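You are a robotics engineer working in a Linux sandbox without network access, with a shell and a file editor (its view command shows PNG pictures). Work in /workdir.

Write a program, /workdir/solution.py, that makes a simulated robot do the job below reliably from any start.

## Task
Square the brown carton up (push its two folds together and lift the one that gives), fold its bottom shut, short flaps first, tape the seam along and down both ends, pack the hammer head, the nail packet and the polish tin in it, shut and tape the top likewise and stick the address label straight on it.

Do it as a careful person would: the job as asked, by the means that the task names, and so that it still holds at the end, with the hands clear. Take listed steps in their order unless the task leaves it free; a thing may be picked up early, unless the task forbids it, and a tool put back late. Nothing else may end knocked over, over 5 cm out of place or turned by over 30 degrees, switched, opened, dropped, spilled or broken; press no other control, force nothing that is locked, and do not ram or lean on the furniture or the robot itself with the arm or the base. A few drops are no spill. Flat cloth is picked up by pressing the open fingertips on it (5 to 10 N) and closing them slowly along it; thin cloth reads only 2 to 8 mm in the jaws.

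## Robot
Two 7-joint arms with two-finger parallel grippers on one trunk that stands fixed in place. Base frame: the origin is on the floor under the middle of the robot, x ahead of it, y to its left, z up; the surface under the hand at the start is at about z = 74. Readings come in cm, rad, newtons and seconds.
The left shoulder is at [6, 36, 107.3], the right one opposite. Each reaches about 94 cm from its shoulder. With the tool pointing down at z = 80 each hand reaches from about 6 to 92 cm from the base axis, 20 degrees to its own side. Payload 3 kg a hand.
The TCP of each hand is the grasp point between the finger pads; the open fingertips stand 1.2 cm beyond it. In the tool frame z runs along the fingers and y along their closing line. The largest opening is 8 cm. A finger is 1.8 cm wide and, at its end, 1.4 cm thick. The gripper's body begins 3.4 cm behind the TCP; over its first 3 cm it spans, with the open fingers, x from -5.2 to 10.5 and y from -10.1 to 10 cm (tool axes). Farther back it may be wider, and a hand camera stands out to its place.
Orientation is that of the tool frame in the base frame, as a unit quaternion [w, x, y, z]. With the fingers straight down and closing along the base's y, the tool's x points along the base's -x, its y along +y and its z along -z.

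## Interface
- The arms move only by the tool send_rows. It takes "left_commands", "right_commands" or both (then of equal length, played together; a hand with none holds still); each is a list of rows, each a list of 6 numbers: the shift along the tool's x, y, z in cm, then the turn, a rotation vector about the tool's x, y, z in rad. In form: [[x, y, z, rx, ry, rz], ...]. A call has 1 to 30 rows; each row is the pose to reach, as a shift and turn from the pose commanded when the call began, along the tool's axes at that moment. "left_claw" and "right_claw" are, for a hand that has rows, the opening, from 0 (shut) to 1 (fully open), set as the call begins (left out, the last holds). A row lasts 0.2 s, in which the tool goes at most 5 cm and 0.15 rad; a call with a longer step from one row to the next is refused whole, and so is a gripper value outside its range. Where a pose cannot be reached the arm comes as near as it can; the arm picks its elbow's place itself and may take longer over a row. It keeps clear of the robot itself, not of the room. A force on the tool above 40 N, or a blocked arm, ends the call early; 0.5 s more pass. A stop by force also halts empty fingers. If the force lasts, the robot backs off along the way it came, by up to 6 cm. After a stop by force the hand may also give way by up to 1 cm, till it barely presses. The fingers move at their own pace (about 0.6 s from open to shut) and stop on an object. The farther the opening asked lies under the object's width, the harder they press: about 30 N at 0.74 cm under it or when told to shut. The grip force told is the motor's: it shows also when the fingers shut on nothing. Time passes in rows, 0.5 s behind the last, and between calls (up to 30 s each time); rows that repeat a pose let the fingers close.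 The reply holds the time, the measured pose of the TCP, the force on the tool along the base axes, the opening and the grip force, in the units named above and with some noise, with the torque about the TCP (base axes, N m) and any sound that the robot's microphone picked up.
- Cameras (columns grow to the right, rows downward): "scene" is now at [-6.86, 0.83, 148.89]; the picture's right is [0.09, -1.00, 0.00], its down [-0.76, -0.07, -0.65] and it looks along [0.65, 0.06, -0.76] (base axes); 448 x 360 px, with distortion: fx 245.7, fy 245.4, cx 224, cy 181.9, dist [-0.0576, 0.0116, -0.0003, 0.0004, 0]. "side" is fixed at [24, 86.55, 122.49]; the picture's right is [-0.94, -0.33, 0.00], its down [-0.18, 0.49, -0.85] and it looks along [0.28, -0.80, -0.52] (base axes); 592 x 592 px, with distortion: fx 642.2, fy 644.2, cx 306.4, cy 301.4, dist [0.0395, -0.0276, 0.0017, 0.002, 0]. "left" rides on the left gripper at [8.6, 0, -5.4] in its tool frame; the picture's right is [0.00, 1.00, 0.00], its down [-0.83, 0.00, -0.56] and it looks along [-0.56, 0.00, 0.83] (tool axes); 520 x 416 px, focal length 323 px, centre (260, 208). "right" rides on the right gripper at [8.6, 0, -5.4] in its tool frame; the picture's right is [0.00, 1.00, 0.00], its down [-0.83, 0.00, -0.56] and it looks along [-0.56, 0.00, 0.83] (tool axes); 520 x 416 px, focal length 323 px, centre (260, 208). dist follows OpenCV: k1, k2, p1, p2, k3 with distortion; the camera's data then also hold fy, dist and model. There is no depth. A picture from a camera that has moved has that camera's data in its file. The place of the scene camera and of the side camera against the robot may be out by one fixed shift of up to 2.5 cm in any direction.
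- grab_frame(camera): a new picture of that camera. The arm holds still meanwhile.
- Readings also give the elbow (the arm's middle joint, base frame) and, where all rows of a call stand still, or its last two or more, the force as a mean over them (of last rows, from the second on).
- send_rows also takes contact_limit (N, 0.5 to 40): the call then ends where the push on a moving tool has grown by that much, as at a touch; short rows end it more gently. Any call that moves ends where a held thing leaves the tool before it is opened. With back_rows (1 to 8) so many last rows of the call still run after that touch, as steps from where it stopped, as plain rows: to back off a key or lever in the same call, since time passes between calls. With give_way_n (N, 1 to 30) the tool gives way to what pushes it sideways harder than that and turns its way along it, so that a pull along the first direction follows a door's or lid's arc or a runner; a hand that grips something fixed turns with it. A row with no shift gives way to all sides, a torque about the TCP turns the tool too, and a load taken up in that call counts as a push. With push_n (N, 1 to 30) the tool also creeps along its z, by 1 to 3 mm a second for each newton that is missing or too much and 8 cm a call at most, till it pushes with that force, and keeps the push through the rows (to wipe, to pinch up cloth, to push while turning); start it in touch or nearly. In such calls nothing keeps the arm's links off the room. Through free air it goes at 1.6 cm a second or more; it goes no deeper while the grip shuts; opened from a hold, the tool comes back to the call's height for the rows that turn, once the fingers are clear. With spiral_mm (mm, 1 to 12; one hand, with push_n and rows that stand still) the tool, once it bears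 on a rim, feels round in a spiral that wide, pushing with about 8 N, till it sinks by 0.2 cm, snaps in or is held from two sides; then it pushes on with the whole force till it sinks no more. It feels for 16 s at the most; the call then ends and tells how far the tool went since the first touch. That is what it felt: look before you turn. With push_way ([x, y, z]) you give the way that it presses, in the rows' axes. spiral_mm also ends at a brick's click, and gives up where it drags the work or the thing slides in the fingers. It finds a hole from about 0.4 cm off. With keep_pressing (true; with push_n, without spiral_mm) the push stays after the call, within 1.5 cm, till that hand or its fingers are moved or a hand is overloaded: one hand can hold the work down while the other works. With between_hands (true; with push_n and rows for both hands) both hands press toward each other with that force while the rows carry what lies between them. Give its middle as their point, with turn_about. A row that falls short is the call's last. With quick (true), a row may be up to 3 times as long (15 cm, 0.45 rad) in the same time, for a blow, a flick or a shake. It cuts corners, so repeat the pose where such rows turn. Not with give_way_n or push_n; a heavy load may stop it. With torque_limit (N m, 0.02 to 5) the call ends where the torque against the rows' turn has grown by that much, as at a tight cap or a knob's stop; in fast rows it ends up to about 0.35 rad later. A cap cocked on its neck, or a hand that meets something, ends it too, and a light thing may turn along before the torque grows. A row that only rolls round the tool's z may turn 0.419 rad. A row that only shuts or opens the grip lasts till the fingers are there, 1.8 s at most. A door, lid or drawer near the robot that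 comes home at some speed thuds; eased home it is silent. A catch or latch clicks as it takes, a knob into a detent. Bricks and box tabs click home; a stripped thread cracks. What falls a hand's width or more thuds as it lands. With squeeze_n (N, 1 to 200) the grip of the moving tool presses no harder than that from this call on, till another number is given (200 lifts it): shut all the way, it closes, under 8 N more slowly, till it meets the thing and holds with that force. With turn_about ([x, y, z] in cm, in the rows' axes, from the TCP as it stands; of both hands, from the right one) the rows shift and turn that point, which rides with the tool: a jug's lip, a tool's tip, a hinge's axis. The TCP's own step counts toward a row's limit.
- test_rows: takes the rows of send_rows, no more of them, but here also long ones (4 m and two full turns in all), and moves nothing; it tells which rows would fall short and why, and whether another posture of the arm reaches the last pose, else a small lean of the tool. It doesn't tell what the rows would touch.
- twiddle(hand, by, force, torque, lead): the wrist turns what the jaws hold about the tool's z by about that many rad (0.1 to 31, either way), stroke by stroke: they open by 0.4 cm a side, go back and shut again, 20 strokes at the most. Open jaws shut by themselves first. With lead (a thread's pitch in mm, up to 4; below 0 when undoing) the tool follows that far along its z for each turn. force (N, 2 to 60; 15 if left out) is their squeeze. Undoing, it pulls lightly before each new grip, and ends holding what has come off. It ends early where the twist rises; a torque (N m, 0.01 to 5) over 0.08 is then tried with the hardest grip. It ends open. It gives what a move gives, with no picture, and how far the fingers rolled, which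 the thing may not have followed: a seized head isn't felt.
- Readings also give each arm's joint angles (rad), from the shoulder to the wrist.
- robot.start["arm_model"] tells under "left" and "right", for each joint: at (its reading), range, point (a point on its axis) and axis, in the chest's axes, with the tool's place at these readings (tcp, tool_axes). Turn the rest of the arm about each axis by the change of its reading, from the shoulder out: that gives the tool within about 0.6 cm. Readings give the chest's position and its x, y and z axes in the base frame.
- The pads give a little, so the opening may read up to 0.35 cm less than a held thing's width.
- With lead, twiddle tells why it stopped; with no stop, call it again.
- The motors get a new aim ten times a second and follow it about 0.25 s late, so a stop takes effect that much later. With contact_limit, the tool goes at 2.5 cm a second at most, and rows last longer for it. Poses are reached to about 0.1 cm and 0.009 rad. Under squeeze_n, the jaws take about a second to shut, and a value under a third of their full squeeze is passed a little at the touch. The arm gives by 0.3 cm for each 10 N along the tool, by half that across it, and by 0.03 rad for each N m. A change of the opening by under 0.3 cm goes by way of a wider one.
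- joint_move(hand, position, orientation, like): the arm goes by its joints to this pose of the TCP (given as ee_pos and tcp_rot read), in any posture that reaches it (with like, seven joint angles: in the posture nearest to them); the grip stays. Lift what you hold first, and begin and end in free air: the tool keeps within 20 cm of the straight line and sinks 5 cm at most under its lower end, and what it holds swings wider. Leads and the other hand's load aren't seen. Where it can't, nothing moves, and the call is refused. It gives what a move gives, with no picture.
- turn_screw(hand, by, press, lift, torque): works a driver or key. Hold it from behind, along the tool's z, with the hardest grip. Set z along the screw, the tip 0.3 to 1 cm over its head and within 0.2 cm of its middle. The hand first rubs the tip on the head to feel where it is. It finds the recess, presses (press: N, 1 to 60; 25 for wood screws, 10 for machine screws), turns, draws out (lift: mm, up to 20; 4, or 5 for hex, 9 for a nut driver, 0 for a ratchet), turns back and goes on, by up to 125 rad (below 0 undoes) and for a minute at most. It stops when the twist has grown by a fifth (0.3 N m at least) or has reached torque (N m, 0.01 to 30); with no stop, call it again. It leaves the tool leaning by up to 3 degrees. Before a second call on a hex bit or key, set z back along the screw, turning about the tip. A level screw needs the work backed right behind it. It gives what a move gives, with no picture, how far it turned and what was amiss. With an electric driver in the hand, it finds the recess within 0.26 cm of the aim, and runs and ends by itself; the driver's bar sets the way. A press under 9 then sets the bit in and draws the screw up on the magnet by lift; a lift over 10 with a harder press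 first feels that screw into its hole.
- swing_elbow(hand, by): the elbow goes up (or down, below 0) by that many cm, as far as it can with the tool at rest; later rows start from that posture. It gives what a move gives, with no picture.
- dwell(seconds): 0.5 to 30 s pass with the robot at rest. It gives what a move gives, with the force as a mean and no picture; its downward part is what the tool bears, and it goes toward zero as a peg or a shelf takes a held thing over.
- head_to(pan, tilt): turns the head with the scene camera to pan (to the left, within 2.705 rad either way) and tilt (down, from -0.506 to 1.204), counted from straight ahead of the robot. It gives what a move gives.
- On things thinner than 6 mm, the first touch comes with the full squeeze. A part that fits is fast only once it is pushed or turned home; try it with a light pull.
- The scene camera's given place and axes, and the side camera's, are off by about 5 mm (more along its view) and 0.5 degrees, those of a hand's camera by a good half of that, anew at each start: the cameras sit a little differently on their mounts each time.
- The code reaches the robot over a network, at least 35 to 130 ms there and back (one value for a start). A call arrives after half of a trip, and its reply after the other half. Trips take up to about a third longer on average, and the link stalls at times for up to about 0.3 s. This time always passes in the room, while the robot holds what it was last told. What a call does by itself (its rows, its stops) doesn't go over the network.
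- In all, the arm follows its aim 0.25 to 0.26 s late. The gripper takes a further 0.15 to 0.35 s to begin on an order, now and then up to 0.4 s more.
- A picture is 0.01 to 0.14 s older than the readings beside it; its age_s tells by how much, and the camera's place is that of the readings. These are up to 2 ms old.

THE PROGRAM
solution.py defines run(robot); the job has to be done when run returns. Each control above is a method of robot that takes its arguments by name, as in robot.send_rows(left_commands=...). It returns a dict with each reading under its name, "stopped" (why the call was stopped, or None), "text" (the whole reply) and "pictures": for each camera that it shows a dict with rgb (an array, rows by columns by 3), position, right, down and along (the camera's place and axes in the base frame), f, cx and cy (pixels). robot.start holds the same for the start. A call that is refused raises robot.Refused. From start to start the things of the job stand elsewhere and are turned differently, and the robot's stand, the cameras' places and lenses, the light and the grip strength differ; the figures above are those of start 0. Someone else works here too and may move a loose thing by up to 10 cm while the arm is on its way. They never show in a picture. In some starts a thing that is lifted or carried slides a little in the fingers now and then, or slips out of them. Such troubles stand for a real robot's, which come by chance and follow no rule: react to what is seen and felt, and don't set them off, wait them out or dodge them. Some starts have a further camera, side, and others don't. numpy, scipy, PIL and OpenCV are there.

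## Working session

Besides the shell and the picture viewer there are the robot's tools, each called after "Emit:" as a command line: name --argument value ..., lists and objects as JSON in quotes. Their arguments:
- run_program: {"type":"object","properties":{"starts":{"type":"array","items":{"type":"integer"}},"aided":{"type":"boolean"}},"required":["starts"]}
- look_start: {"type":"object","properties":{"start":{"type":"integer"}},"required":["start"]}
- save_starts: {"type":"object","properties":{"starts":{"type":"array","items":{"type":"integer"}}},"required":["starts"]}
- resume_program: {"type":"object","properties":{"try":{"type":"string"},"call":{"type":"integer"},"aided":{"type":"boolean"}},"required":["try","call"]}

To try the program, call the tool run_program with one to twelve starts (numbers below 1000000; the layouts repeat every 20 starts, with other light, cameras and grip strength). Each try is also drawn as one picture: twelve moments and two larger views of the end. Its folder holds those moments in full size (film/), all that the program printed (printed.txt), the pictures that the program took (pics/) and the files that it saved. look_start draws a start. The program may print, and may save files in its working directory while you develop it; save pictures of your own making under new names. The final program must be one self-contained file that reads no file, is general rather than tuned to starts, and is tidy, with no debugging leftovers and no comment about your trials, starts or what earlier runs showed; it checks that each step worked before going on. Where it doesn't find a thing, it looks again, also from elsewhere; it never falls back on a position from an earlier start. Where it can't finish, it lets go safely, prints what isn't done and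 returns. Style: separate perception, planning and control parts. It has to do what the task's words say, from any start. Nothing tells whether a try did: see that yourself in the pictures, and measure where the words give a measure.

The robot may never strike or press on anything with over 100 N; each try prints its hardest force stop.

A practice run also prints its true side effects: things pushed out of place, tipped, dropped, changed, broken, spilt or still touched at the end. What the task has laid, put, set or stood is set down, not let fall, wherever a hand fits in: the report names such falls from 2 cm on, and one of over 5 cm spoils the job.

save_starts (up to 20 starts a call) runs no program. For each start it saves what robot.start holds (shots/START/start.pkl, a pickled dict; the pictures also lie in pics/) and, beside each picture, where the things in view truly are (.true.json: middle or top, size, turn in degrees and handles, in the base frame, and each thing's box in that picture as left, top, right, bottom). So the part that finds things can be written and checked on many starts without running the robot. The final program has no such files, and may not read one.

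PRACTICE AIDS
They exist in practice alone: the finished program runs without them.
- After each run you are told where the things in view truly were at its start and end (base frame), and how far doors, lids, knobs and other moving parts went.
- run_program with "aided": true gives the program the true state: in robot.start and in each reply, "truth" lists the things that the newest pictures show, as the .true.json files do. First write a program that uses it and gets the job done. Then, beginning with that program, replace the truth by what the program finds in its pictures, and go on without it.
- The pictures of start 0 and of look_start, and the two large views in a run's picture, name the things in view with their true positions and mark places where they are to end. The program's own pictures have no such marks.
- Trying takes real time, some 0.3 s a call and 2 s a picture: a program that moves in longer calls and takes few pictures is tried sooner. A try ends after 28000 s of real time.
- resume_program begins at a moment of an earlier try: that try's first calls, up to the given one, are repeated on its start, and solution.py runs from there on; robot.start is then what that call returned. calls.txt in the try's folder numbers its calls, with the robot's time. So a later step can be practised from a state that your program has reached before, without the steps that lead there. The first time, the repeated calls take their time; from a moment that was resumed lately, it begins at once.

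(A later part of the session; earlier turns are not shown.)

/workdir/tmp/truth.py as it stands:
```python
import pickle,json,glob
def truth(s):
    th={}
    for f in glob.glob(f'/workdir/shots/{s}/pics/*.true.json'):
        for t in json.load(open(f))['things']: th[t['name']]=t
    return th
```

```bash
cd /workdir; mkdir -p dev; cat > dev/base.py <<'E'
import numpy as np, cv2, pickle
from scipy.spatial.transform import Rotation as Rot, Slerp

def unit(v):
    v = np.asarray(v, float)
    return v / np.linalg.norm(v)

def frame(z, y):
    z = unit(z); y = np.asarray(y, float); y = unit(y - z * (y @ z))
    return np.column_stack([np.cross(y, z), y, z])

def frame_zx(z, x):
    z = unit(z); x = np.asarray(x, float); x = unit(x - z * (x @ z))
    return np.column_stack([x, np.cross(z, x), z])

def rotv(v):
    return Rot.from_rotvec(np.asarray(v, float)).as_matrix()
def rz(a): return rotv([0, 0, a])
def ry(a): return rotv([0, a, 0])
def rx(a): return rotv([a, 0, 0])
DOWN = frame([0, 0, -1], [0, 1, 0])
def q2m(q): return Rot.from_quat([q[1], q[2], q[3], q[0]]).as_matrix()
def m2q(m):
    q = Rot.from_matrix(m).as_quat()
    return [q[3], q[0], q[1], q[2]]
np.set_printoptions(precision=2, suppress=True, linewidth=200)

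class Bot:
    def __init__(s, robot):
        s.r = robot; s.last = robot.start
        s.cmd = {h: s.meas(h) for h in ('left', 'right')}
        s.n = 0
    def meas(s, h):
        return np.array(s.last[h + '_ee_pos'], float), q2m(s.last[h + '_tcp_rot'])
    def force(s, h): return np.array(s.last[h + '_ft_force'])
    def width(s, h): return s.last[h + '_grip_width']
    def take(s, rep):
        if 'left_ee_pos' in rep: s.last = rep
        return rep
    def rows(s, h, poses):
        p0, R0 = s.cmd[h]
        return [list(R0.T @ (p - p0)) + list(Rot.from_matrix(R0.T @ R).as_rotvec()) for p, R in poses]
    def play(s, paths, claws={}, **kw):
        n = len(next(iter(paths.values())))
        for i in range(0, n, 30):
            a = {h + '_commands': s.rows(h, P[i:i + 30]) for h, P in paths.items()}
            for h, c in claws.items(): a[h + '_claw'] = c
            rep = s.take(s.r.send_rows(**a, **kw))
            for h, P in paths.items():
                s.cmd[h] = P[i:i + 30][-1]
            if rep['stopped'] or 'push_n' in kw or 'give_way_n' in kw:
                for h in paths: s.cmd[h] = s.meas(h)
                if rep['stopped']:
                    print('   stopped:', rep['stopped'])
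                    return rep
        for h in paths:
            e = np.linalg.norm(s.meas(h)[0] - s.cmd[h][0])
            if e > 0.5: print('   off by', h, round(e, 2), s.meas(h)[0], s.cmd[h][0], rep['text'].split('\n')[-1])
        return rep
    def line(s, a, b, n):
        rv = Rot.from_matrix(a[1].T @ b[1]).as_rotvec()
        return [(a[0] + (b[0] - a[0]) * t, a[1] @ rotv(rv * t)) for t in np.arange(1, n + 1) / n]
    def steps(s, a, b, v=4.0, w=0.13):
        ang = np.linalg.norm(Rot.from_matrix(a[1].T @ b[1]).as_rotvec())
        return max(1, int(np.ceil(max(np.linalg.norm(b[0] - a[0]) / v, ang / w))))
    def move(s, v=4.0, w=0.13, claws={}, hold=0, kw={}, **way):
        """way: left=[(p,R),...], right=[...]"""
        ways = {h: [(np.array(p, float), R) for p, R in (W if isinstance(W, list) else [W])] for h, W in way.items()}
        paths = {h: [] for h in ways}
        cur = {h: s.cmd[h] for h in ways}
        for k in range(max(len(W) for W in ways.values())):
            nxt = {h: (W[k] if k < len(W) else W[-1]) for h, W in ways.items()}
            nxt = {h: (p, cur[h][1] if R is None else R) for h, (p, R) in nxt.items()}
            n = max(s.steps(cur[h], nxt[h], v, w) for h in ways)
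            for h in ways: paths[h] += s.line(cur[h], nxt[h], n)
            cur = nxt
        for h in ways: paths[h] += [cur[h]] * hold
        return s.play(paths, claws, **kw)
    def go(s, h, *way, claw=None, v=4.0, w=0.13, hold=0, **kw):
        return s.move(v=v, w=w, claws={} if claw is None else {h: claw}, hold=hold, kw=kw, **{h: list(way)})
    def grip(s, h, c, n=1, **kw):
        return s.play({h: [s.cmd[h]] * n}, {h: c}, **kw)
    def jm(s, h, p, R, like=None):
        a = dict(hand=h, position=list(map(float, p)), orientation=m2q(R))
        if like is not None: a['like'] = list(map(float, like))
        rep = s.take(s.r.joint_move(**a)); s.cmd[h] = (np.array(p, float), R)
        return rep
    def pic(s, cam, name=None):
        rep = s.take(s.r.grab_frame(camera=cam))
        p = rep['pictures'][cam]
        if name:
            pickle.dump((p, rep.get('truth')), open(name + '.pkl', 'wb'))
            cv2.imwrite(name + '.png', p['rgb'][..., ::-1])
        return p
    def show(s, tag=''):
        L = s.last
        print(tag, 't=%.1f' % L['time_s'], ' | '.join('%s %s F%s w%.2f' % (h[0].upper(), np.array(L[h + '_ee_pos']), np.array(L[h + '_ft_force']), L[h + '_grip_width']) for h in ('left', 'right')))

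CAM_P = np.array([8.6, 0, -5.4]); CAM_A = unit([-0.5632, 0, 0.8263])
def look_pose(target, direction, dist, right):
    """tool pose that puts the hand camera at dist from target, looking along direction."""
    a = unit(direction); r = np.asarray(right, float); r = unit(r - a * (r @ a))
    C = np.column_stack([r, np.cross(a, r), a])
    T = np.column_stack([[0, 1, 0], np.cross(CAM_A, [0, 1, 0]), CAM_A])
    R = C @ T.T
    return np.asarray(target, float) - a * dist - R @ CAM_P, R
E
cat > dev/e1.py <<'E'
def run(robot):
    b = Bot(robot)
    print([k for k in robot.start], [m for m in dir(robot) if not m.startswith('_')])
    b.go('left', ([43, 45, 106], DOWN))
    def look(h, name, *a):
        p, R = look_pose(*a); print(name, p)
        rep = b.go(h, (p, R)); b.pic(h, name); return rep
    rep = look('right', 'leaf0', [84, 8, 87], [0.85, 0, -0.53], 33, [0, 1, 0])
    print(rep['text']); print(list(rep), list(rep['pictures']))
    look('right', 'leaf1', [87, 17, 92], [0.85, 0, -0.53], 21, [0, 1, 0])
    look('right', 'leaf2', [87, -2, 92], [0.85, 0, -0.53], 21, [0, 1, 0])
    look('right', 'leaf3', [80, -2, 82], [0.8, 0, -0.6], 21, [0, 1, 0])
    look('right', 'leaf4', [80, 17, 82], [0.8, 0, -0.6], 21, [0, 1, 0])
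    look('right', 'gun0', [57, -16, 77], [0, 0, -1], 30, [0, 1, 0])
    look('right', 'gun1', [62, -14, 77], [0, 0, -1], 22, [0, 1, 0])
    look('right', 'gun2', [62, -14, 77], [0, -0.7, -0.7], 24, [-1, 0, 0])
    look('right', 'gun3', [62, -14, 77], [0.5, -0.4, -0.7], 24, [0, 1, 0])
    b.go('right', ([50, -30, 100], DOWN))
    look('left', 'feed0', [62, 43, 81], [0, 0, -1], 22, [0, 1, 0])
    look('left', 'feed1', [60, 43, 80], [0.8, 0, -0.6], 22, [0, 1, 0])
    look('left', 'feed2', [60, 43, 80], [0.3, 0.7, -0.6], 22, [-1, 0, 0])
    look('left', 'cart0', [51, 12, 74], [0, 0, -1], 36, [0, 1, 0])
    look('left', 'cart1', [42, 20, 74], [0.8, 0, -0.6], 24, [0, 1, 0])
    b.pic('side', 'side'); b.pic('scene', 'scene')
E
cat dev/base.py dev/e1.py > solution.py
```

```text
(no output)
```

Emit:
run_program --starts '[0]' --aided true

```text
start 0: the program ran to its end; ended at 40 s after 32 calls; force stops 0; side effects: none; picture: runs/003_start0/film.png
truly, at the start (base frame, cm): brown carton middle [51.0, 19.0, 74.2], turned -90.0 degrees; hammer head middle [41.1, 45.2, 75.5], turned -103.0 degrees; brown carton inside top [47.0, 19.0, 81.3], turned -90.0 degrees; nail packet middle [50.7, 35.5, 75.4], turned -49.0 degrees; polish tin middle [45.3, -30.5, 75.6], turned -61.0 degrees; address label middle [61.3, 43.0, 81.5], turned -90.0 degrees; brown carton back top flap middle [59.1, 5.0, 75.1], turned to 0.0 degrees (shut 90.0, open 0.0); brown carton back wall middle [51.0, 5.0, 75.1], turned to 178.0 degrees (shut 90.0, open 0.0); red tape gun middle [57.4, -16.6, 76.9], turned 10.0 degrees; brown carton back bottom flap middle [42.9, 5.0, 75.1], turned to 0.0 degrees (shut 90.0, open 0.0); brown carton front top flap middle [59.1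, 19.0, 74.2], turned to 0.0 degrees (shut 90.0, open 0.0); brown carton left top flap middle [58.7, 22.0, 74.8], turned to 0.0 degrees (shut 90.0, open 0.0); brown carton left wall middle [51.0, 22.0, 74.8], turned to 2.0 degrees (shut 90.0, open 0.0); brown carton left bottom flap middle [43.3, 22.0, 74.8], turned to 0.0 degrees (shut 90.0, open 0.0); brown carton front bottom flap middle [42.9, 19.0, 74.2], turned to 0.0 degrees (shut 90.0, open 0.0); label feeder middle [65.1, 43.0, 77.7], turned -90.0 degrees
truly, at the end (base frame, cm): brown carton middle [51.0, 19.0, 74.2], turned -90.0 degrees; hammer head middle [41.1, 45.2, 75.5], turned -103.0 degrees; brown carton inside top [47.0, 19.0, 81.3], turned -90.0 degrees; nail packet middle [50.7, 35.5, 75.4], turned -49.0 degrees; polish tin middle [45.3, -30.5, 75.6], turned -61.0 degrees; address label middle [61.3, 43.0, 81.5], turned -90.0 degrees; brown carton left bottom flap middle [43.3, 22.0, 74.8], turned to 0.0 degrees (shut 90.0, open 0.0); brown carton front bottom flap middle [42.9, 19.0, 74.2], turned to 0.0 degrees (shut 90.0, open 0.0); brown carton back bottom flap middle [42.9, 5.0, 75.1], turned to 0.0 degrees (shut 90.0, open 0.0); brown carton left wall middle [51.0, 22.0, 74.8], turned to 2.0 degrees (shut 90.0, open 0.0); brown carton right bottom flap middle [43.3, 2.0, 74.4], turned to -0.0 degrees (shut 90.0, open 0.0); brown carton back wall middle [51.0, 5.0, 75.1], turned to 178.0 degrees (shut 90.0, open 0.0); brown carton right wall middle [51.0, 2.0, 74.4], turned to 2.0 degrees (shut 90.0, open 0.0); brown carton left top flap middle [58.7, 22.0, 74.8], turned to 0.0 degrees (shut 90.0, open 0.0); brown carton front top flap middle [59.1, 19.0, 74.2], turned to 0.0 degrees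 (shut 90.0, open 0.0); red tape gun middle [57.4, -16.6, 76.9], turned 10.0 degrees
truly, parts that move: brown carton back top flap turns from 90 (shut) to 0 (open) degrees: 0 at the start, 0 to 0 on the way, 0 at the end; brown carton back wall turns from 90 (shut) to 0 (open) degrees: 178 at the start, 178 to 178 on the way, 178 at the end; brown carton back bottom flap turns from 90 (shut) to 0 (open) degrees: 0 at the start, 0 to 0 on the way, 0 at the end; brown carton front top flap turns from 90 (shut) to 0 (open) degrees: 0 at the start, 0 to 0 on the way, 0 at the end; brown carton left top flap turns from 90 (shut) to 0 (open) degrees: 0 at the start, 0 to 0 on the way, 0 at the end; brown carton left wall turns from 90 (shut) to 0 (open) degrees: 2 at the start, 2 to 2 on the way, 2 at the end; brown carton left bottom flap turns from 90 (shut) to 0 (open) degrees: 0 at the start, 0 to 0 on the way, 0 at the end; brown carton front bottom flap turns from 90 (shut) to 0 (open) degrees: 0 at the start, 0 to 0 on the way, 0 at the end
rt']
leaf0 [ 66.04   8.   102.99]
time_s: 2.5
left_ee_pos: [42.95, 45.02, 105.93]
left_tcp_rot: [0.0, 0.0, 1.0, 0.0]
left_ft_force: [0.3, -0.2, 0.4]
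left_ft_torque: [0.01, -0.01, -0.01]
left_grip_width: 7.99
left_grasp_force: 0.0
left_joint angles: [-0.171, -0.506, -0.065, 2.608, -0.037, 1.04, -0.209]
left_elbow: [-2.04, 35.04, 139.09]
right_ee_pos: [66.08, 7.92, 102.98]
right_tcp_rot: [0.204, 0.001, 0.979, -0.003]
right_ft_force: [0.3, 0.0, -0.1]
right_ft_torque: [0.03, 0.0, -0.02]
right_grip_width: 8.03
right_grasp_force: 0.1
right_joint angles: [0.667, 0.492, 0.003, 1.585, -0.374, 0.775, 0.902]
right_elbow: [23.56, -21.92, 131.05]
right joints allow a turn about the tool's z of: [1.745, -4.712]
chest position: [0.0, -0.03, 107.31]
chest axes: [[1.0, 0.0, 0.0001], [0.0, 1.0, 0.0002], [-0.0001, -0.0002, 1.0]]
head pan, tilt: [0.087, 0.867]
['stopped', 'text', 'time_s', 'left_ee_pos', 'left_tcp_rot', 'left_ft_force', 'left_ft_torque', 'left_grip_width', 'left_grasp_force', 'left_joint angles', 'left_elbow', 'right_ee_pos', 'right_tcp_rot', 'right_ft_force', 'right_ft_torque', 'right_grip_width', 'right_grasp_force', 'right_joint angles', 'right_elbow', "right joints allow a turn about the tool's z of", 'chest position', 'chest axes', 'head pan, tilt', 'truth', 'pictures'] []
leaf1 [ 79.23  17.   101.64]
   off by right 4.38 [ 75.64  14.5  101.9 ] [ 79.23  17.   101.64] head pan, tilt: [0.087, 0.867]
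leaf2 [ 79.23  -2.   101.64]
   off by right 4.33 [ 75.64  -4.41 101.91] [ 79.23  -2.   101.64] head pan, tilt: [0.087, 0.867]
leaf3 [73.08 -2.   92.27]
   off by right 4.29 [69.56 -4.43 92.58] [73.08 -2.   92.27] head pan, tilt: [0.087, 0.867]
leaf4 [73.08 17.   92.27]
   off by right 4.22 [69.65 14.58 92.7 ] [73.08 17.   92.27] head pan, tilt: [0.087, 0.867]
gun0 [ 61.06 -16.    97.69]
   off by right 4.27 [ 57.47 -18.27  98.09] [ 61.06 -16.    97.69] head pan, tilt: [0.087, 0.867]
gun1 [ 66.06 -14.    89.69]
   off by right 4.27 [ 62.5  -16.34  89.98] [ 66.06 -14.    89.69] head pan, tilt: [0.087, 0.867]
gun2 [62.   -0.74 84.52]
   off by right 4.33 [58.4  -3.11 84.95] [62.   -0.74 84.52] head pan, tilt: [0.087, 0.867]
gun3 [57.56 -7.8  90.21]
   off by right 4.31 [ 54.02 -10.24  90.56] [57.56 -7.8  90.21] head pan, tilt: [0.087, 0.867]
   off by right 4.42 [ 46.32 -32.4  100.46] [ 50. -30. 100.] head pan, tilt: [0.087, 0.867]
feed0 [66.06 43.   93.69]
feed1 [52.28 43.   90.87]
feed2 [56.07 36.48 90.94]
cart0 [ 55.06  12.   100.69]
cart1 [32.68 20.   86.07]
```

```bash
cd /workdir; ls runs/003_start0 runs/003_start0/*/ | head -80; head -c 1500 runs/003_start0/printed.txt; cat runs/003_start0/calls.txt | head -12
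cat > tmp/mont.py <<'E'
import sys,cv2,numpy as np
# usage: mont.py out cols scale files...
out=sys.argv[1]; c=int(sys.argv[2]); sc=float(sys.argv[3]); fs=sys.argv[4:]
ims=[cv2.imread(f) for f in fs]
h=max(i.shape[0] for i in ims); w=max(i.shape[1] for i in ims)
T=[]
for f,i in zip(fs,ims):
    t=np.zeros((h,w,3),np.uint8); t[:i.shape[0],:i.shape[1]]=i
    t=cv2.resize(t,None,fx=sc,fy=sc,interpolation=cv2.INTER_CUBIC if sc>1 else cv2.INTER_AREA)
    cv2.putText(t,f.split('/')[-1][:-4],(3,14),0,0.5,(0,255,255),1); T.append(t)
while len(T)%c: T.append(T[0]*0)
cv2.imwrite(out,np.vstack([np.hstack(T[i:i+c]) for i in range(0,len(T),c)]))
E
```

```text
runs/003_start0:
calls.txt
cart0.pkl
cart0.png
cart1.pkl
cart1.png
feed0.pkl
feed0.png
feed1.pkl
feed1.png
feed2.pkl
feed2.png
film
film.png
gun0.pkl
gun0.png
gun1.pkl
gun1.png
gun2.pkl
gun2.png
gun3.pkl
gun3.png
leaf0.pkl
leaf0.png
leaf1.pkl
leaf1.png
leaf2.pkl
leaf2.png
leaf3.pkl
leaf3.png
leaf4.pkl
leaf4.png
pics
printed.txt
scene.pkl
scene.png
side.pkl
side.png
solution.py

runs/003_start0/film/:
00_0s.png
01_7s.png
02_7s.png
03_13s.png
04_18s.png
05_25s.png
06_25s.png
07_32s.png
08_39s.png
09_40s.png
10_40s.png
11_40s.png

runs/003_start0/pics/:
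000_left.json
000_left.png
000_right.json
000_right.png
000_scene.json
000_scene.png
000_side.json
000_side.png
003_right.json
003_right.png
005_right.json
005_right.png
008_right.json
008_right.png
010_right.json
010_right.png
012_right.json
012_right.png
015_right.json
015_right.png
017_right.json
017_right.png
020_right.json
020_right.png
022_right.json
['stopped', 'text', 'time_s', 'left_ee_pos', 'left_tcp_rot', 'left_ft_force', 'left_ft_torque', 'left_grip_width', 'left_grasp_force', 'left_joint angles', 'left_elbow', 'right_ee_pos', 'right_tcp_rot', 'right_ft_force', 'right_ft_torque', 'right_grip_width', 'right_grasp_force', 'right_joint angles', 'right_elbow', 'chest position', 'chest axes', 'head pan, tilt', 'truth', 'pictures', 'arm_model'] ['Refused', 'start']
leaf0 [ 66.04   8.   102.99]
time_s: 2.5
left_ee_pos: [42.95, 45.02, 105.93]
left_tcp_rot: [0.0, 0.0, 1.0, 0.0]
left_ft_force: [0.3, -0.2, 0.4]
left_ft_torque: [0.01, -0.01, -0.01]
left_grip_width: 7.99
left_grasp_force: 0.0
left_joint angles: [-0.171, -0.506, -0.065, 2.608, -0.037, 1.04, -0.209]
left_elbow: [-2.04, 35.04, 139.09]
right_ee_pos: [66.08, 7.92, 102.98]
right_tcp_rot: [0.204, 0.001, 0.979, -0.003]
right_ft_force: [0.3, 0.0, -0.1]
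right_ft_torque: [0.03, 0.0, -0.02]
right_grip_width: 8.03
right_grasp_force: 0.1
right_joint angles: [0.667, 0.492, 0.003, 1.585, -0.374, 0.775, 0.902]
right_elbow: [23.56, -21.92, 131.05]
right joints allow a turn about the tool's z of: [1.745, -4.712]
chest position: [0.0, -0.03, 107.31]
chest axes: [[1.0, 0.0, 0.0001], [0.0, 1.0, 0.0002], [-0.0001, -0.0002, 1.0]]
head pan, tilt: [0.087, 0.867]
['stopped', 'text', 'time_s', 'left_ee_pos', 'left_tcp_rot', 'left_ft_force', 'left_ft_torque', 'left_grip_width', 'left_grasp_force', 'left_joint angles', 'left_elbow', 'right_ee_pos', 'right_tcp_rot', 'right_ft_force', 'right_f1 1.1 s send_rows
2 2.5 s send_rows
3 2.7 s grab_frame
4 4.5 s send_rows
5 4.8 s grab_frame
6 6.9 s send_rows
7 7.0 s grab_frame
8 8.4 s send_rows
9 8.6 s grab_frame
10 10.2 s send_rows
11 10.4 s grab_frame
12 12.8 s send_rows
```

```bash
cd /workdir/runs/003_start0; python3 ../../tmp/mont.py ../../tmp/m.png 2 1.6 leaf0.png leaf2.png leaf3.png leaf4.png;  python3 ../../tmp/mont.py ../../tmp/m2.png 2 1.6 gun?.png; python3 ../../tmp/mont.py ../../tmp/m3.png 3 1.1 feed?.png cart?.png leaf1.png
```

```text
(no output)
```

View /workdir/tmp/m.png

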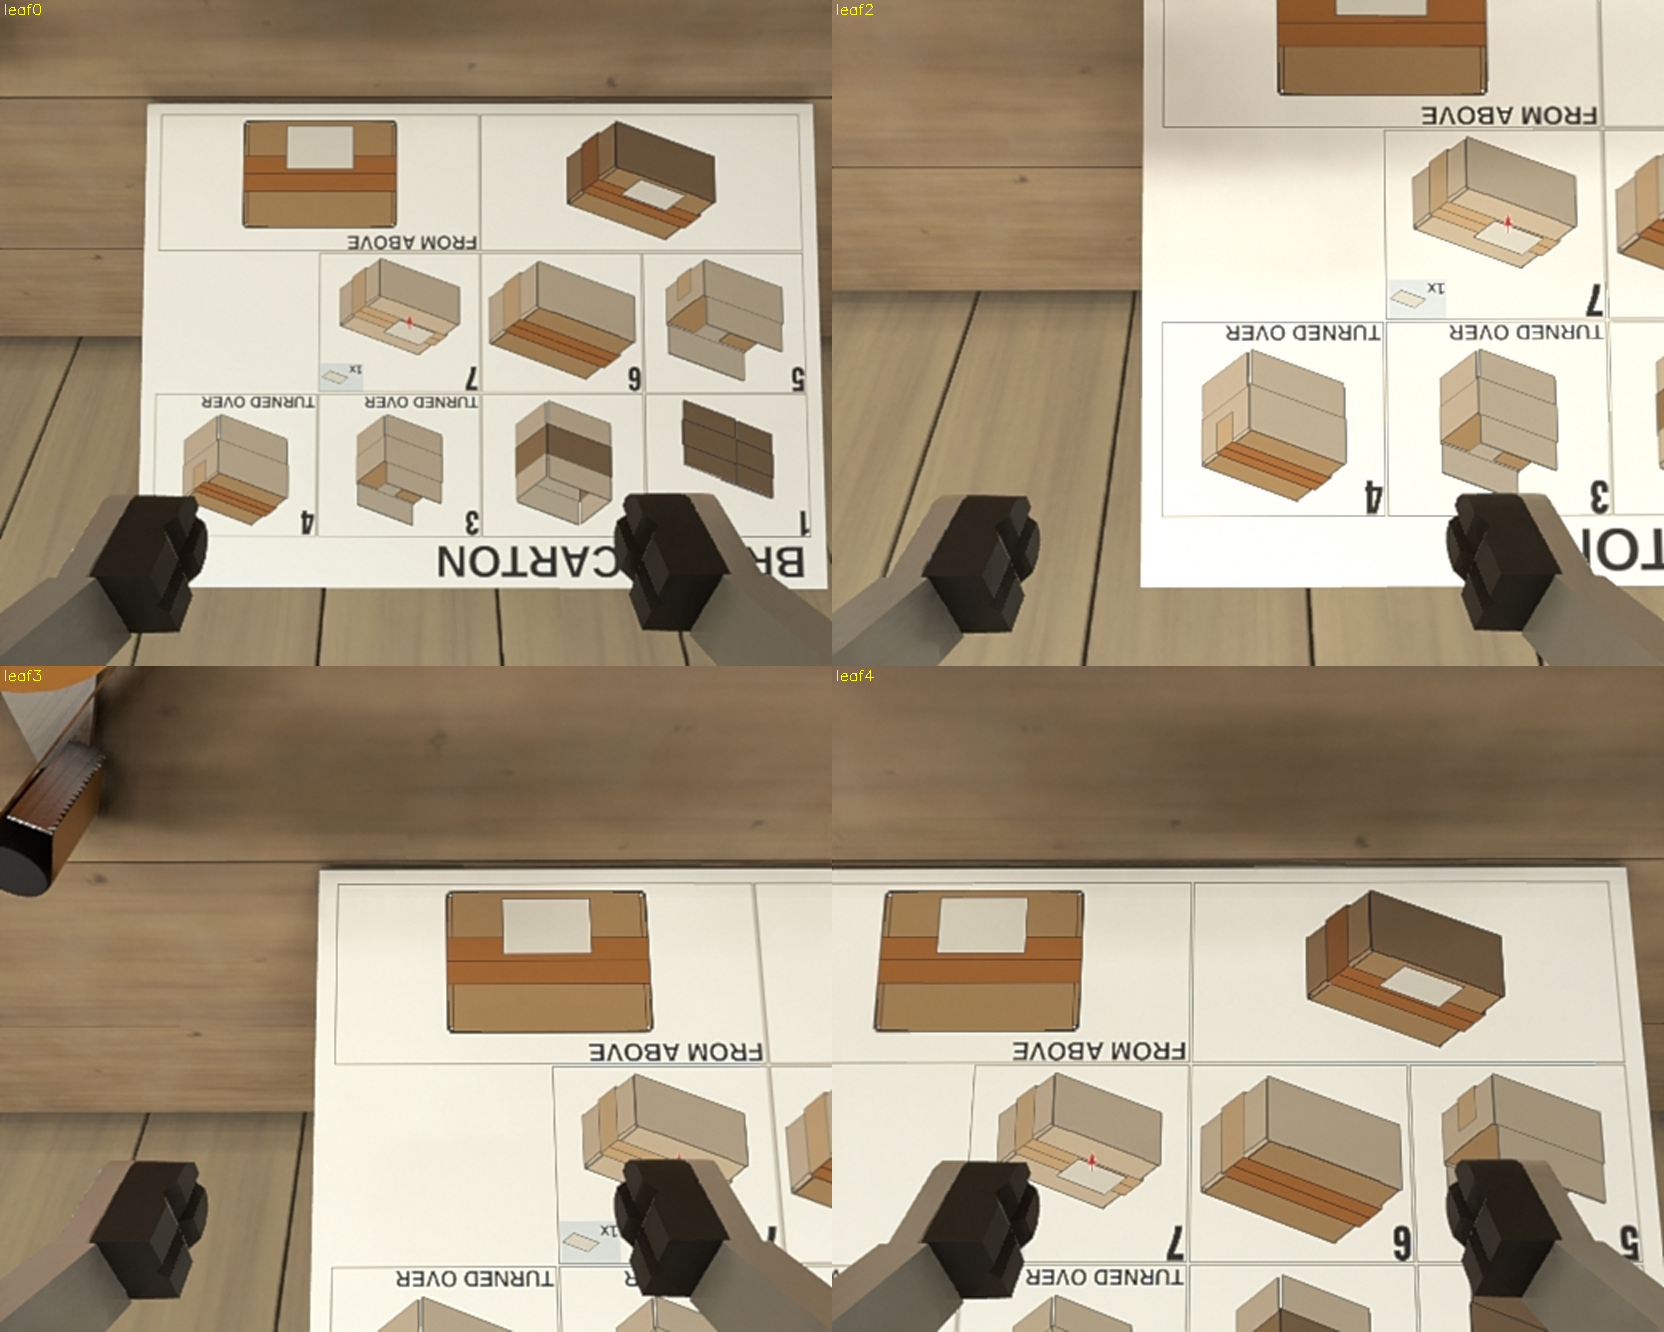

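View /workdir/tmp/m2.png

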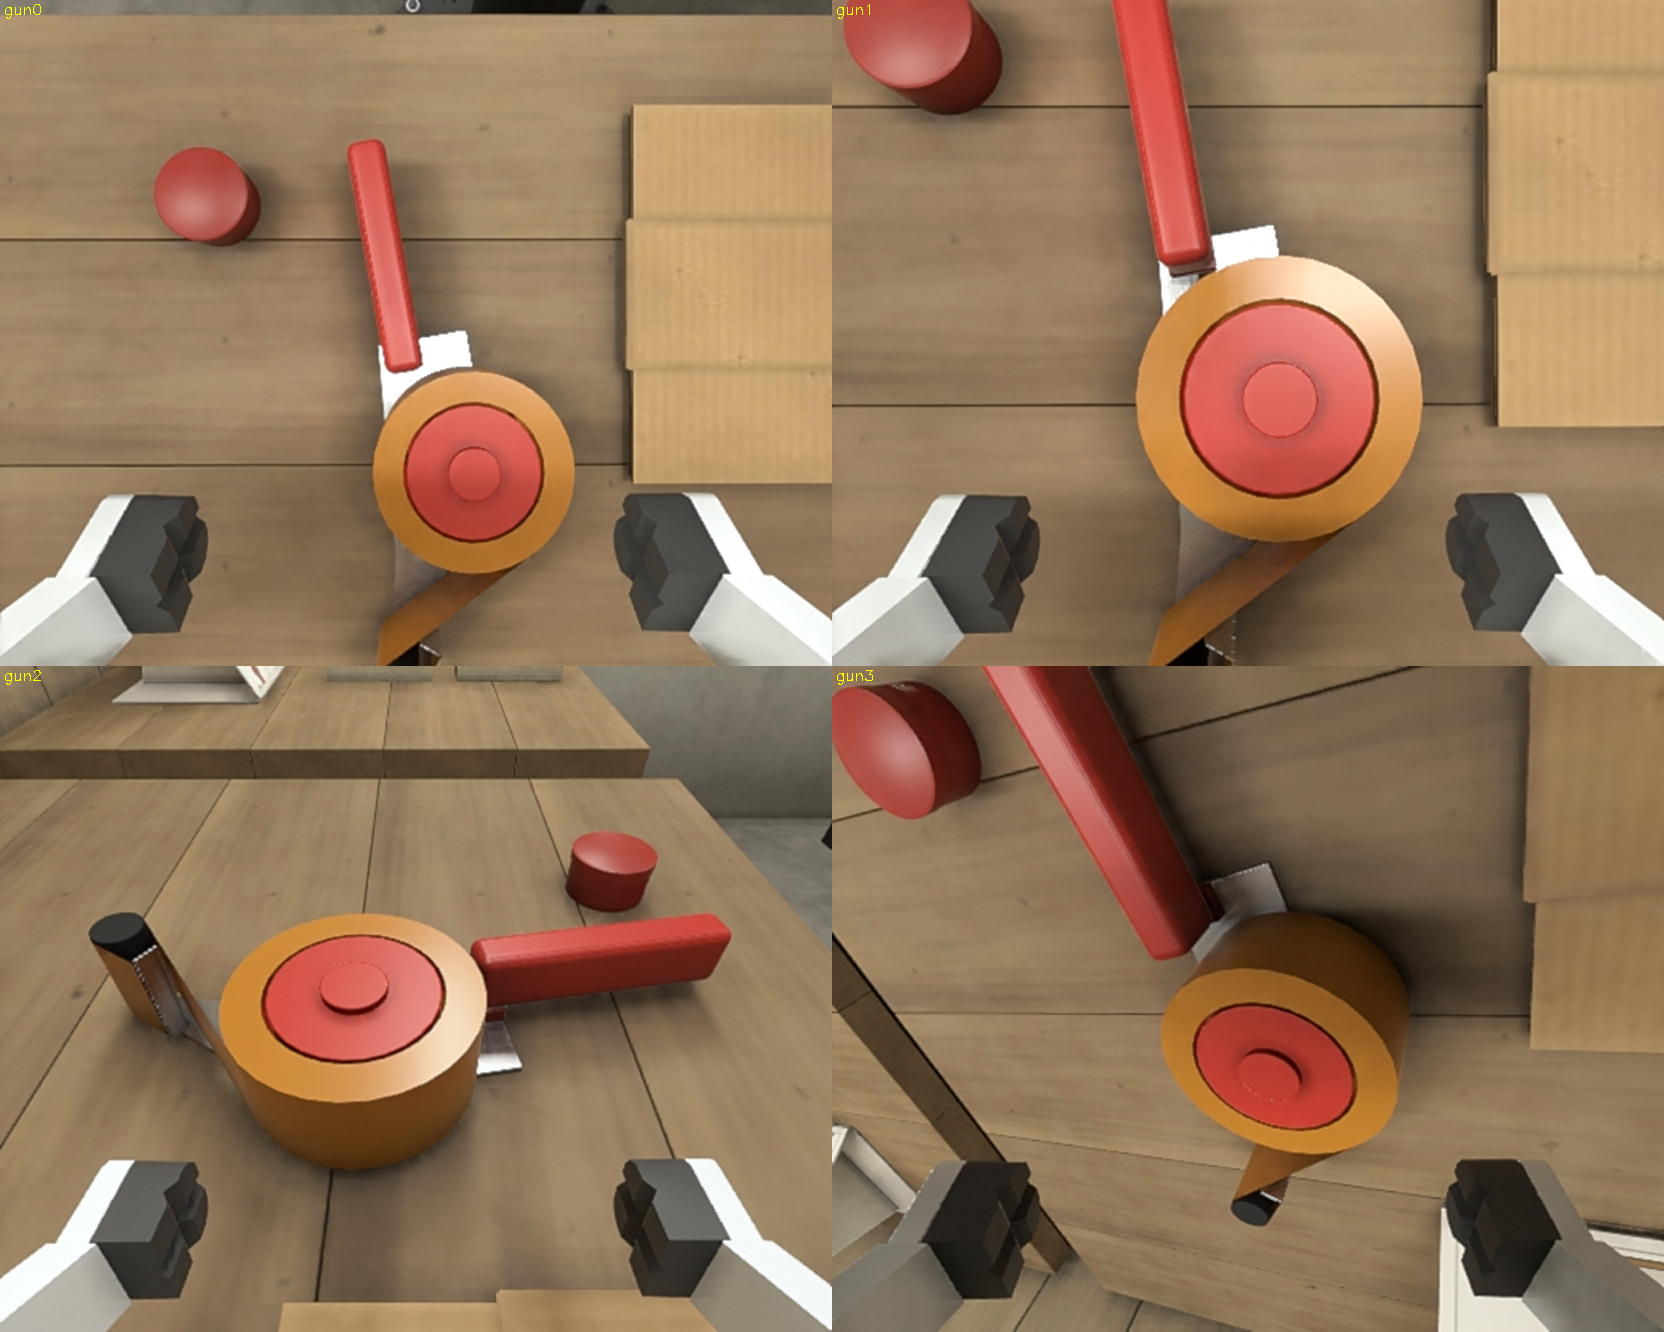

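View /workdir/tmp/m3.png

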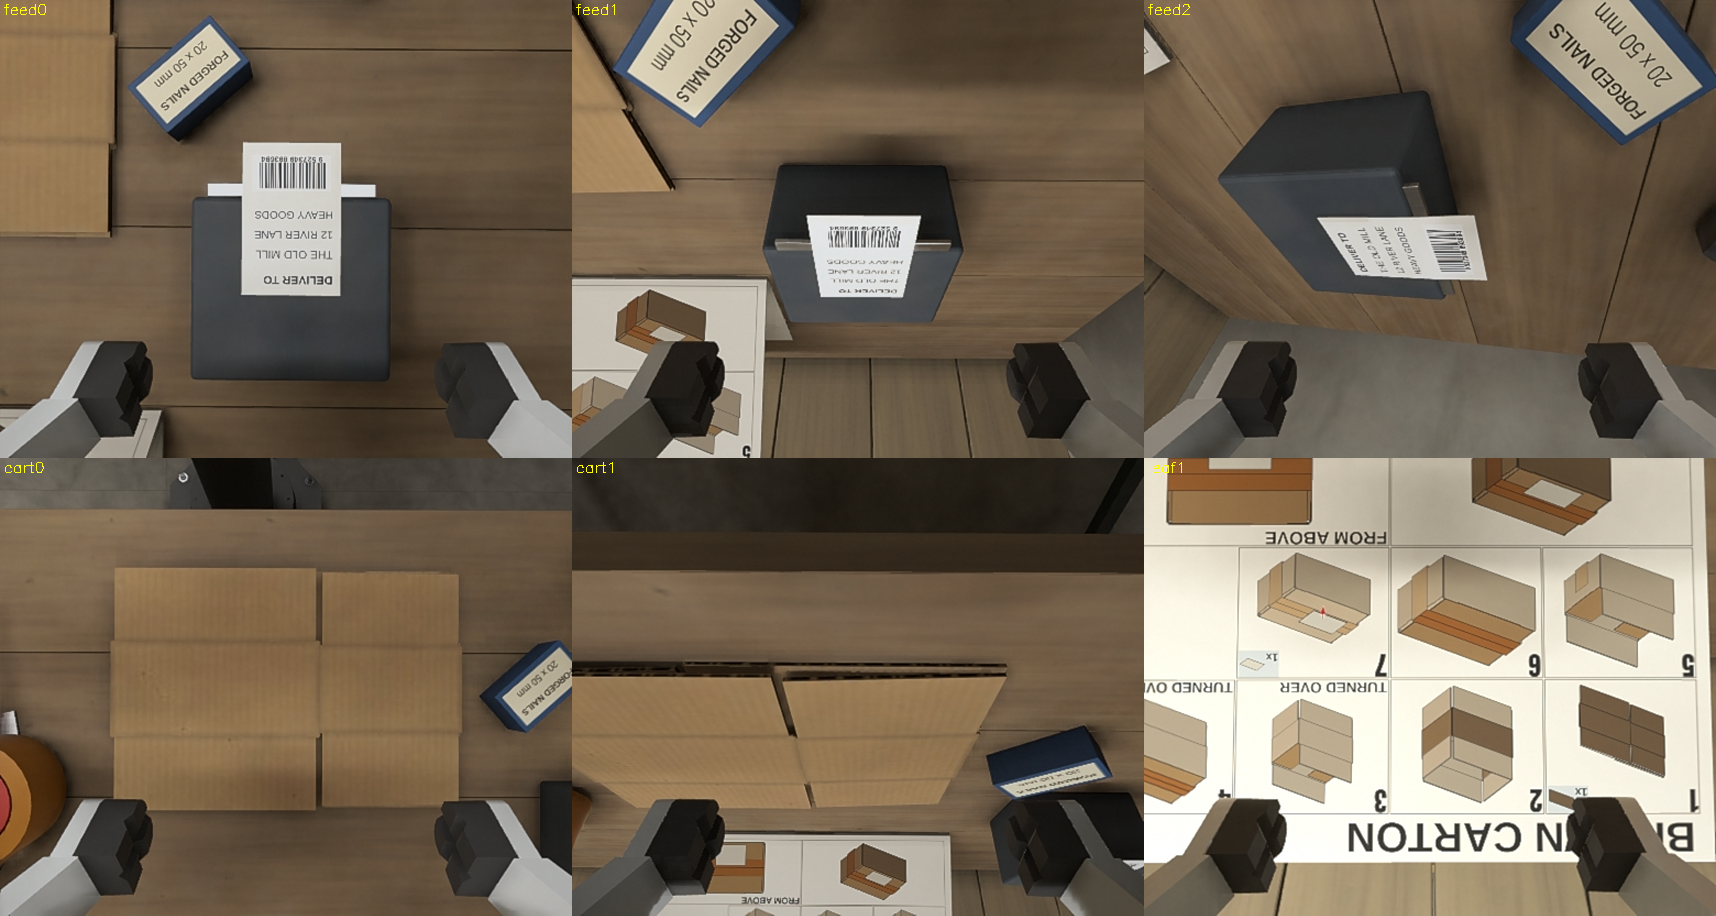

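```bash
cd /workdir
python3 - <<'E'
import re
s=open('/workdir/dev/base.py').read()
s=s.replace('''        for h in paths:
            e = np.linalg.norm(s.meas(h)[0] - s.cmd[h][0])
            if e > 0.5: print('   off by', h, round(e, 2), s.meas(h)[0], s.cmd[h][0], rep['text'].split('\\n')[-1])
        return rep''','''            for h in paths:
                p, R = s.rest(h)
                e = np.linalg.norm(p - s.cmd[h][0]); a = np.linalg.norm(Rot.from_matrix(R.T @ s.cmd[h][1]).as_rotvec())
                if e > 0.3 or a > 0.03:
                    print('   off by', h, round(e, 2), round(a, 3), p, s.cmd[h][0], s.force(h), s.extra())
                    s.cmd[h] = (p, R)
        return rep
    def extra(s):
        return [l for l in s.last['text'].split('\\n') if not l.startswith(('time_s', 'left_', 'right_', 'chest', 'head pan')) and 'joints allow' not in l]
    def rest(s, h):
        p, R = s.meas(h); f = R.T @ s.force(h)
        if np.linalg.norm(f) > 2.5: p = p - R @ (f * [0.015, 0.015, 0.03])
        return p, R''')
s=s.replace("for h in paths: s.cmd[h] = s.meas(h)","for h in paths: s.cmd[h] = s.rest(h)")
s=s.replace("            for h, P in paths.items():\n                s.cmd[h] = P[i:i + 30][-1]\n","            if s.extra(): print('   note:', s.extra())\n            for h, P in paths.items():\n                s.cmd[h] = P[i:i + 30][-1]\n")
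s+='''
def state(b, cam='side', name=None):
    b.pic(cam, name)
    T = b.last['truth']; T = T['things'] if isinstance(T, dict) else T
    th = {t['name']: t for t in T}
    o = []
    for n, t in th.items():
        if 'now' in t: o.append('%s=%.0f' % (''.join(w[0] for w in n.split()[2:]).replace('bw', 'Bw') if 'wall' in n else n.split()[2][0].upper() + n.split()[3][0], t['now']))
    s = ' '.join(sorted(o))
    for n in ('brown carton', 'brown carton inside'):
        if n in th: t = th[n]; s += ' | %s %s y%s t%s' % (n[-6:], t.get('centre', t.get('top')), t['yaw'], t.get('tilt'))
    print('[%s] %s' % (name, s))
    return th
'''
open('/workdir/dev/base.py','w').write(s)
E
cat > dev/e2.py <<'E'
def run(robot):
    b = Bot(robot)
    def look(h, name, *a):
        p, R = look_pose(*a); print(name, p)
        rep = b.go(h, (p, R)); b.pic(h, name); return rep
    look('right', 'gun0', [70, -17, 77], [0, 0, -1], 20, [0, 1, 0])
    look('right', 'gun1', [60, -17, 77], [0, 0, -1], 28, [0, 1, 0])
    look('right', 'gun2', [70, -17, 77], [0, -0.6, -0.8], 18, [-1, 0, 0])
    b.go('right', ([60, -20, 100], DOWN))
    look('right', 'gun3', [66, -17, 77], [0, 0.7, -0.7], 22, [1, 0, 0])
    b.go('right', ([50, -20, 105], DOWN))
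    b.go('left', ([50, 22, 100], DOWN))
    look('right', 'h0', [50, 22, 105], [0, 1, 0], 38, [1, 0, 0])
    b.go('left', ([50, 22, 100], rz(np.pi / 2) @ DOWN), claw=0)
    b.pic('right', 'h1')
    b.go('left', ([50, 22, 100], rz(-np.pi / 2) @ DOWN))
    b.pic('right', 'h2')
    b.go('left', ([50, 5, 104], DOWN))
    b.pic('right', 'h3')
    b.go('left', ([50, 3, 104], rz(np.pi / 2) @ DOWN), claw=0.3)
    b.pic('right', 'h4')
    b.go('left', ([50, 10, 106], frame_zx([0, -1, 0], [0, 0, 1])), claw=1)
    b.pic('right', 'h5')
E
cat dev/base.py dev/e2.py > solution.py
```

```text
(no output)
```

Emit:
run_program --starts '[9]' --aided true

```text
start 9: the program ran to its end; ended at 44 s after 23 calls; force stops 0; side effects: none; picture: runs/004_start9/film.png
truly, at the start (base frame, cm): brown carton middle [51.0, 19.0, 74.2], turned -90.0 degrees; hammer head middle [37.1, 41.7, 75.5], turned -105.0 degrees; brown carton inside top [47.0, 19.0, 81.3], turned -90.0 degrees; nail packet middle [50.7, 42.7, 75.4], turned 149.0 degrees; polish tin middle [36.3, -18.7, 75.6], turned 102.0 degrees; address label middle [61.3, 43.0, 81.5], turned -90.0 degrees; brown carton back wall middle [51.0, 5.0, 75.1], turned to 178.0 degrees (shut 90.0, open 0.0); brown carton back top flap middle [59.1, 5.0, 75.1], turned to 0.0 degrees (shut 90.0, open 0.0); brown carton back bottom flap middle [42.9, 5.0, 75.1], turned to 0.0 degrees (shut 90.0, open 0.0); brown carton right bottom flap middle [43.3, 2.0, 74.4], turned to -0.0 degrees (shut 90.0, open 0.0); red tape gun middle [57.4, -16.6, 76.9], turned 10.0 degrees; label feeder middle [65.1, 43.0, 77.7], turned -90.0 degrees; brown carton front top flap middle [59.1, 19.0, 74.2], turned to 0.0 degrees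 (shut 90.0, open 0.0); brown carton front bottom flap middle [42.9, 19.0, 74.2], turned to 0.0 degrees (shut 90.0, open 0.0); brown carton left wall middle [51.0, 22.0, 74.8], turned to 2.0 degrees (shut 90.0, open 0.0); brown carton left top flap middle [58.7, 22.0, 74.8], turned to 0.0 degrees (shut 90.0, open 0.0)
truly, at the end (base frame, cm): brown carton middle [51.0, 19.0, 74.2], turned -90.0 degrees; hammer head middle [37.1, 41.7, 75.5], turned -105.0 degrees; brown carton inside top [47.0, 19.0, 81.3], turned -90.0 degrees; nail packet middle [50.7, 42.7, 75.4], turned 149.0 degrees; polish tin middle [36.3, -18.7, 75.6], turned 102.0 degrees; address label middle [61.3, 43.0, 81.5], turned -90.0 degrees; red tape gun middle [57.4, -16.6, 76.9], turned 10.0 degrees; brown carton back wall middle [51.0, 5.0, 75.1], turned to 178.0 degrees (shut 90.0, open 0.0); brown carton right bottom flap middle [43.3, 2.0, 74.4], turned to -0.0 degrees (shut 90.0, open 0.0); brown carton back bottom flap middle [42.9, 5.0, 75.1], turned to 0.0 degrees (shut 90.0, open 0.0); brown carton back top flap middle [59.1, 5.0, 75.1], turned to 0.0 degrees (shut 90.0, open 0.0); brown carton left wall middle [51.0, 22.0, 74.8], turned to 2.0 degrees (shut 90.0, open 0.0); brown carton front bottom flap middle [42.9, 19.0, 74.2], turned to 0.0 degrees (shut 90.0, open 0.0); brown carton left bottom flap middle [43.3, 22.0, 74.8], turned to 0.0 degrees (shut 90.0, open 0.0); brown carton front top flap middle [59.1, 19.0, 74.2], turned to 0.0 degrees (shut 90.0, open 0.0); brown carton left top flap middle [58.7, 22.0, 74.8], turned to 0.0 degrees (shut 90.0, open 0.0)
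truly, parts that move: brown carton back wall turns from 90 (shut) to 0 (open) degrees: 178 at the start, 178 to 178 on the way, 178 at the end; brown carton back top flap turns from 90 (shut) to 0 (open) degrees: 0 at the start, 0 to 0 on the way, 0 at the end; brown carton back bottom flap turns from 90 (shut) to 0 (open) degrees: 0 at the start, 0 to 0 on the way, 0 at the end; brown carton right bottom flap turns from 90 (shut) to 0 (open) degrees: -0 at the start, -0 to -0 on the way, -0 at the end; brown carton front top flap turns from 90 (shut) to 0 (open) degrees: 0 at the start, 0 to 0 on the way, 0 at the end; brown carton front bottom flap turns from 90 (shut) to 0 (open) degrees: 0 at the start, 0 to 0 on the way, 0 at the end; brown carton left wall turns from 90 (shut) to 0 (open) degrees: 2 at the start, 2 to 2 on the way, 2 at the end; brown carton left top flap turns from 90 (shut) to 0 (open) degrees: 0 at the start, 0 to 0 on the way, 0 at the end
gun0 [ 74.06 -17.    87.69]
   note: ['right hand out of reach, approached as far as the arm can: row 8 (row 8: the arm is stretched; short by 2.7 cm and 0.052 rad)']
   off by right 2.88 0.052 [ 71.98 -15.31  88.75] [ 74.06 -17.    87.69] [0.  0.5 0.3] ['right hand out of reach, approached as far as the arm can: row 8 (row 8: the arm is stretched; short by 2.7 cm and 0.052 rad)']
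gun1 [ 64.06 -17.    95.69]
gun2 [70.   -8.53 81.52]
   note: ['right hand out of reach, approached as far as the arm can: row 5 (row 5: the arm is stretched; short by 1.3 cm and 0.105 rad)']
   off by right 12.04 1.141 [ 66.01 -14.46  91.21] [70.   -8.53 81.52] [ 0.3  0.5 -0.6] ['right hand out of reach, approached as far as the arm can: row 5 (row 5: the arm is stretched; short by 1.3 cm and 0.105 rad)']
gun3 [ 66.   -28.85  83.1 ]
h0 [ 50.    -6.69 100.94]
```

```bash
cd /workdir/runs/004_start9; python3 ../../tmp/mont.py ../../tmp/m.png 3 1.1 h?.png;  python3 ../../tmp/mont.py ../../tmp/m2.png 2 1.3 gun?.png
```

```text
(no output)
```

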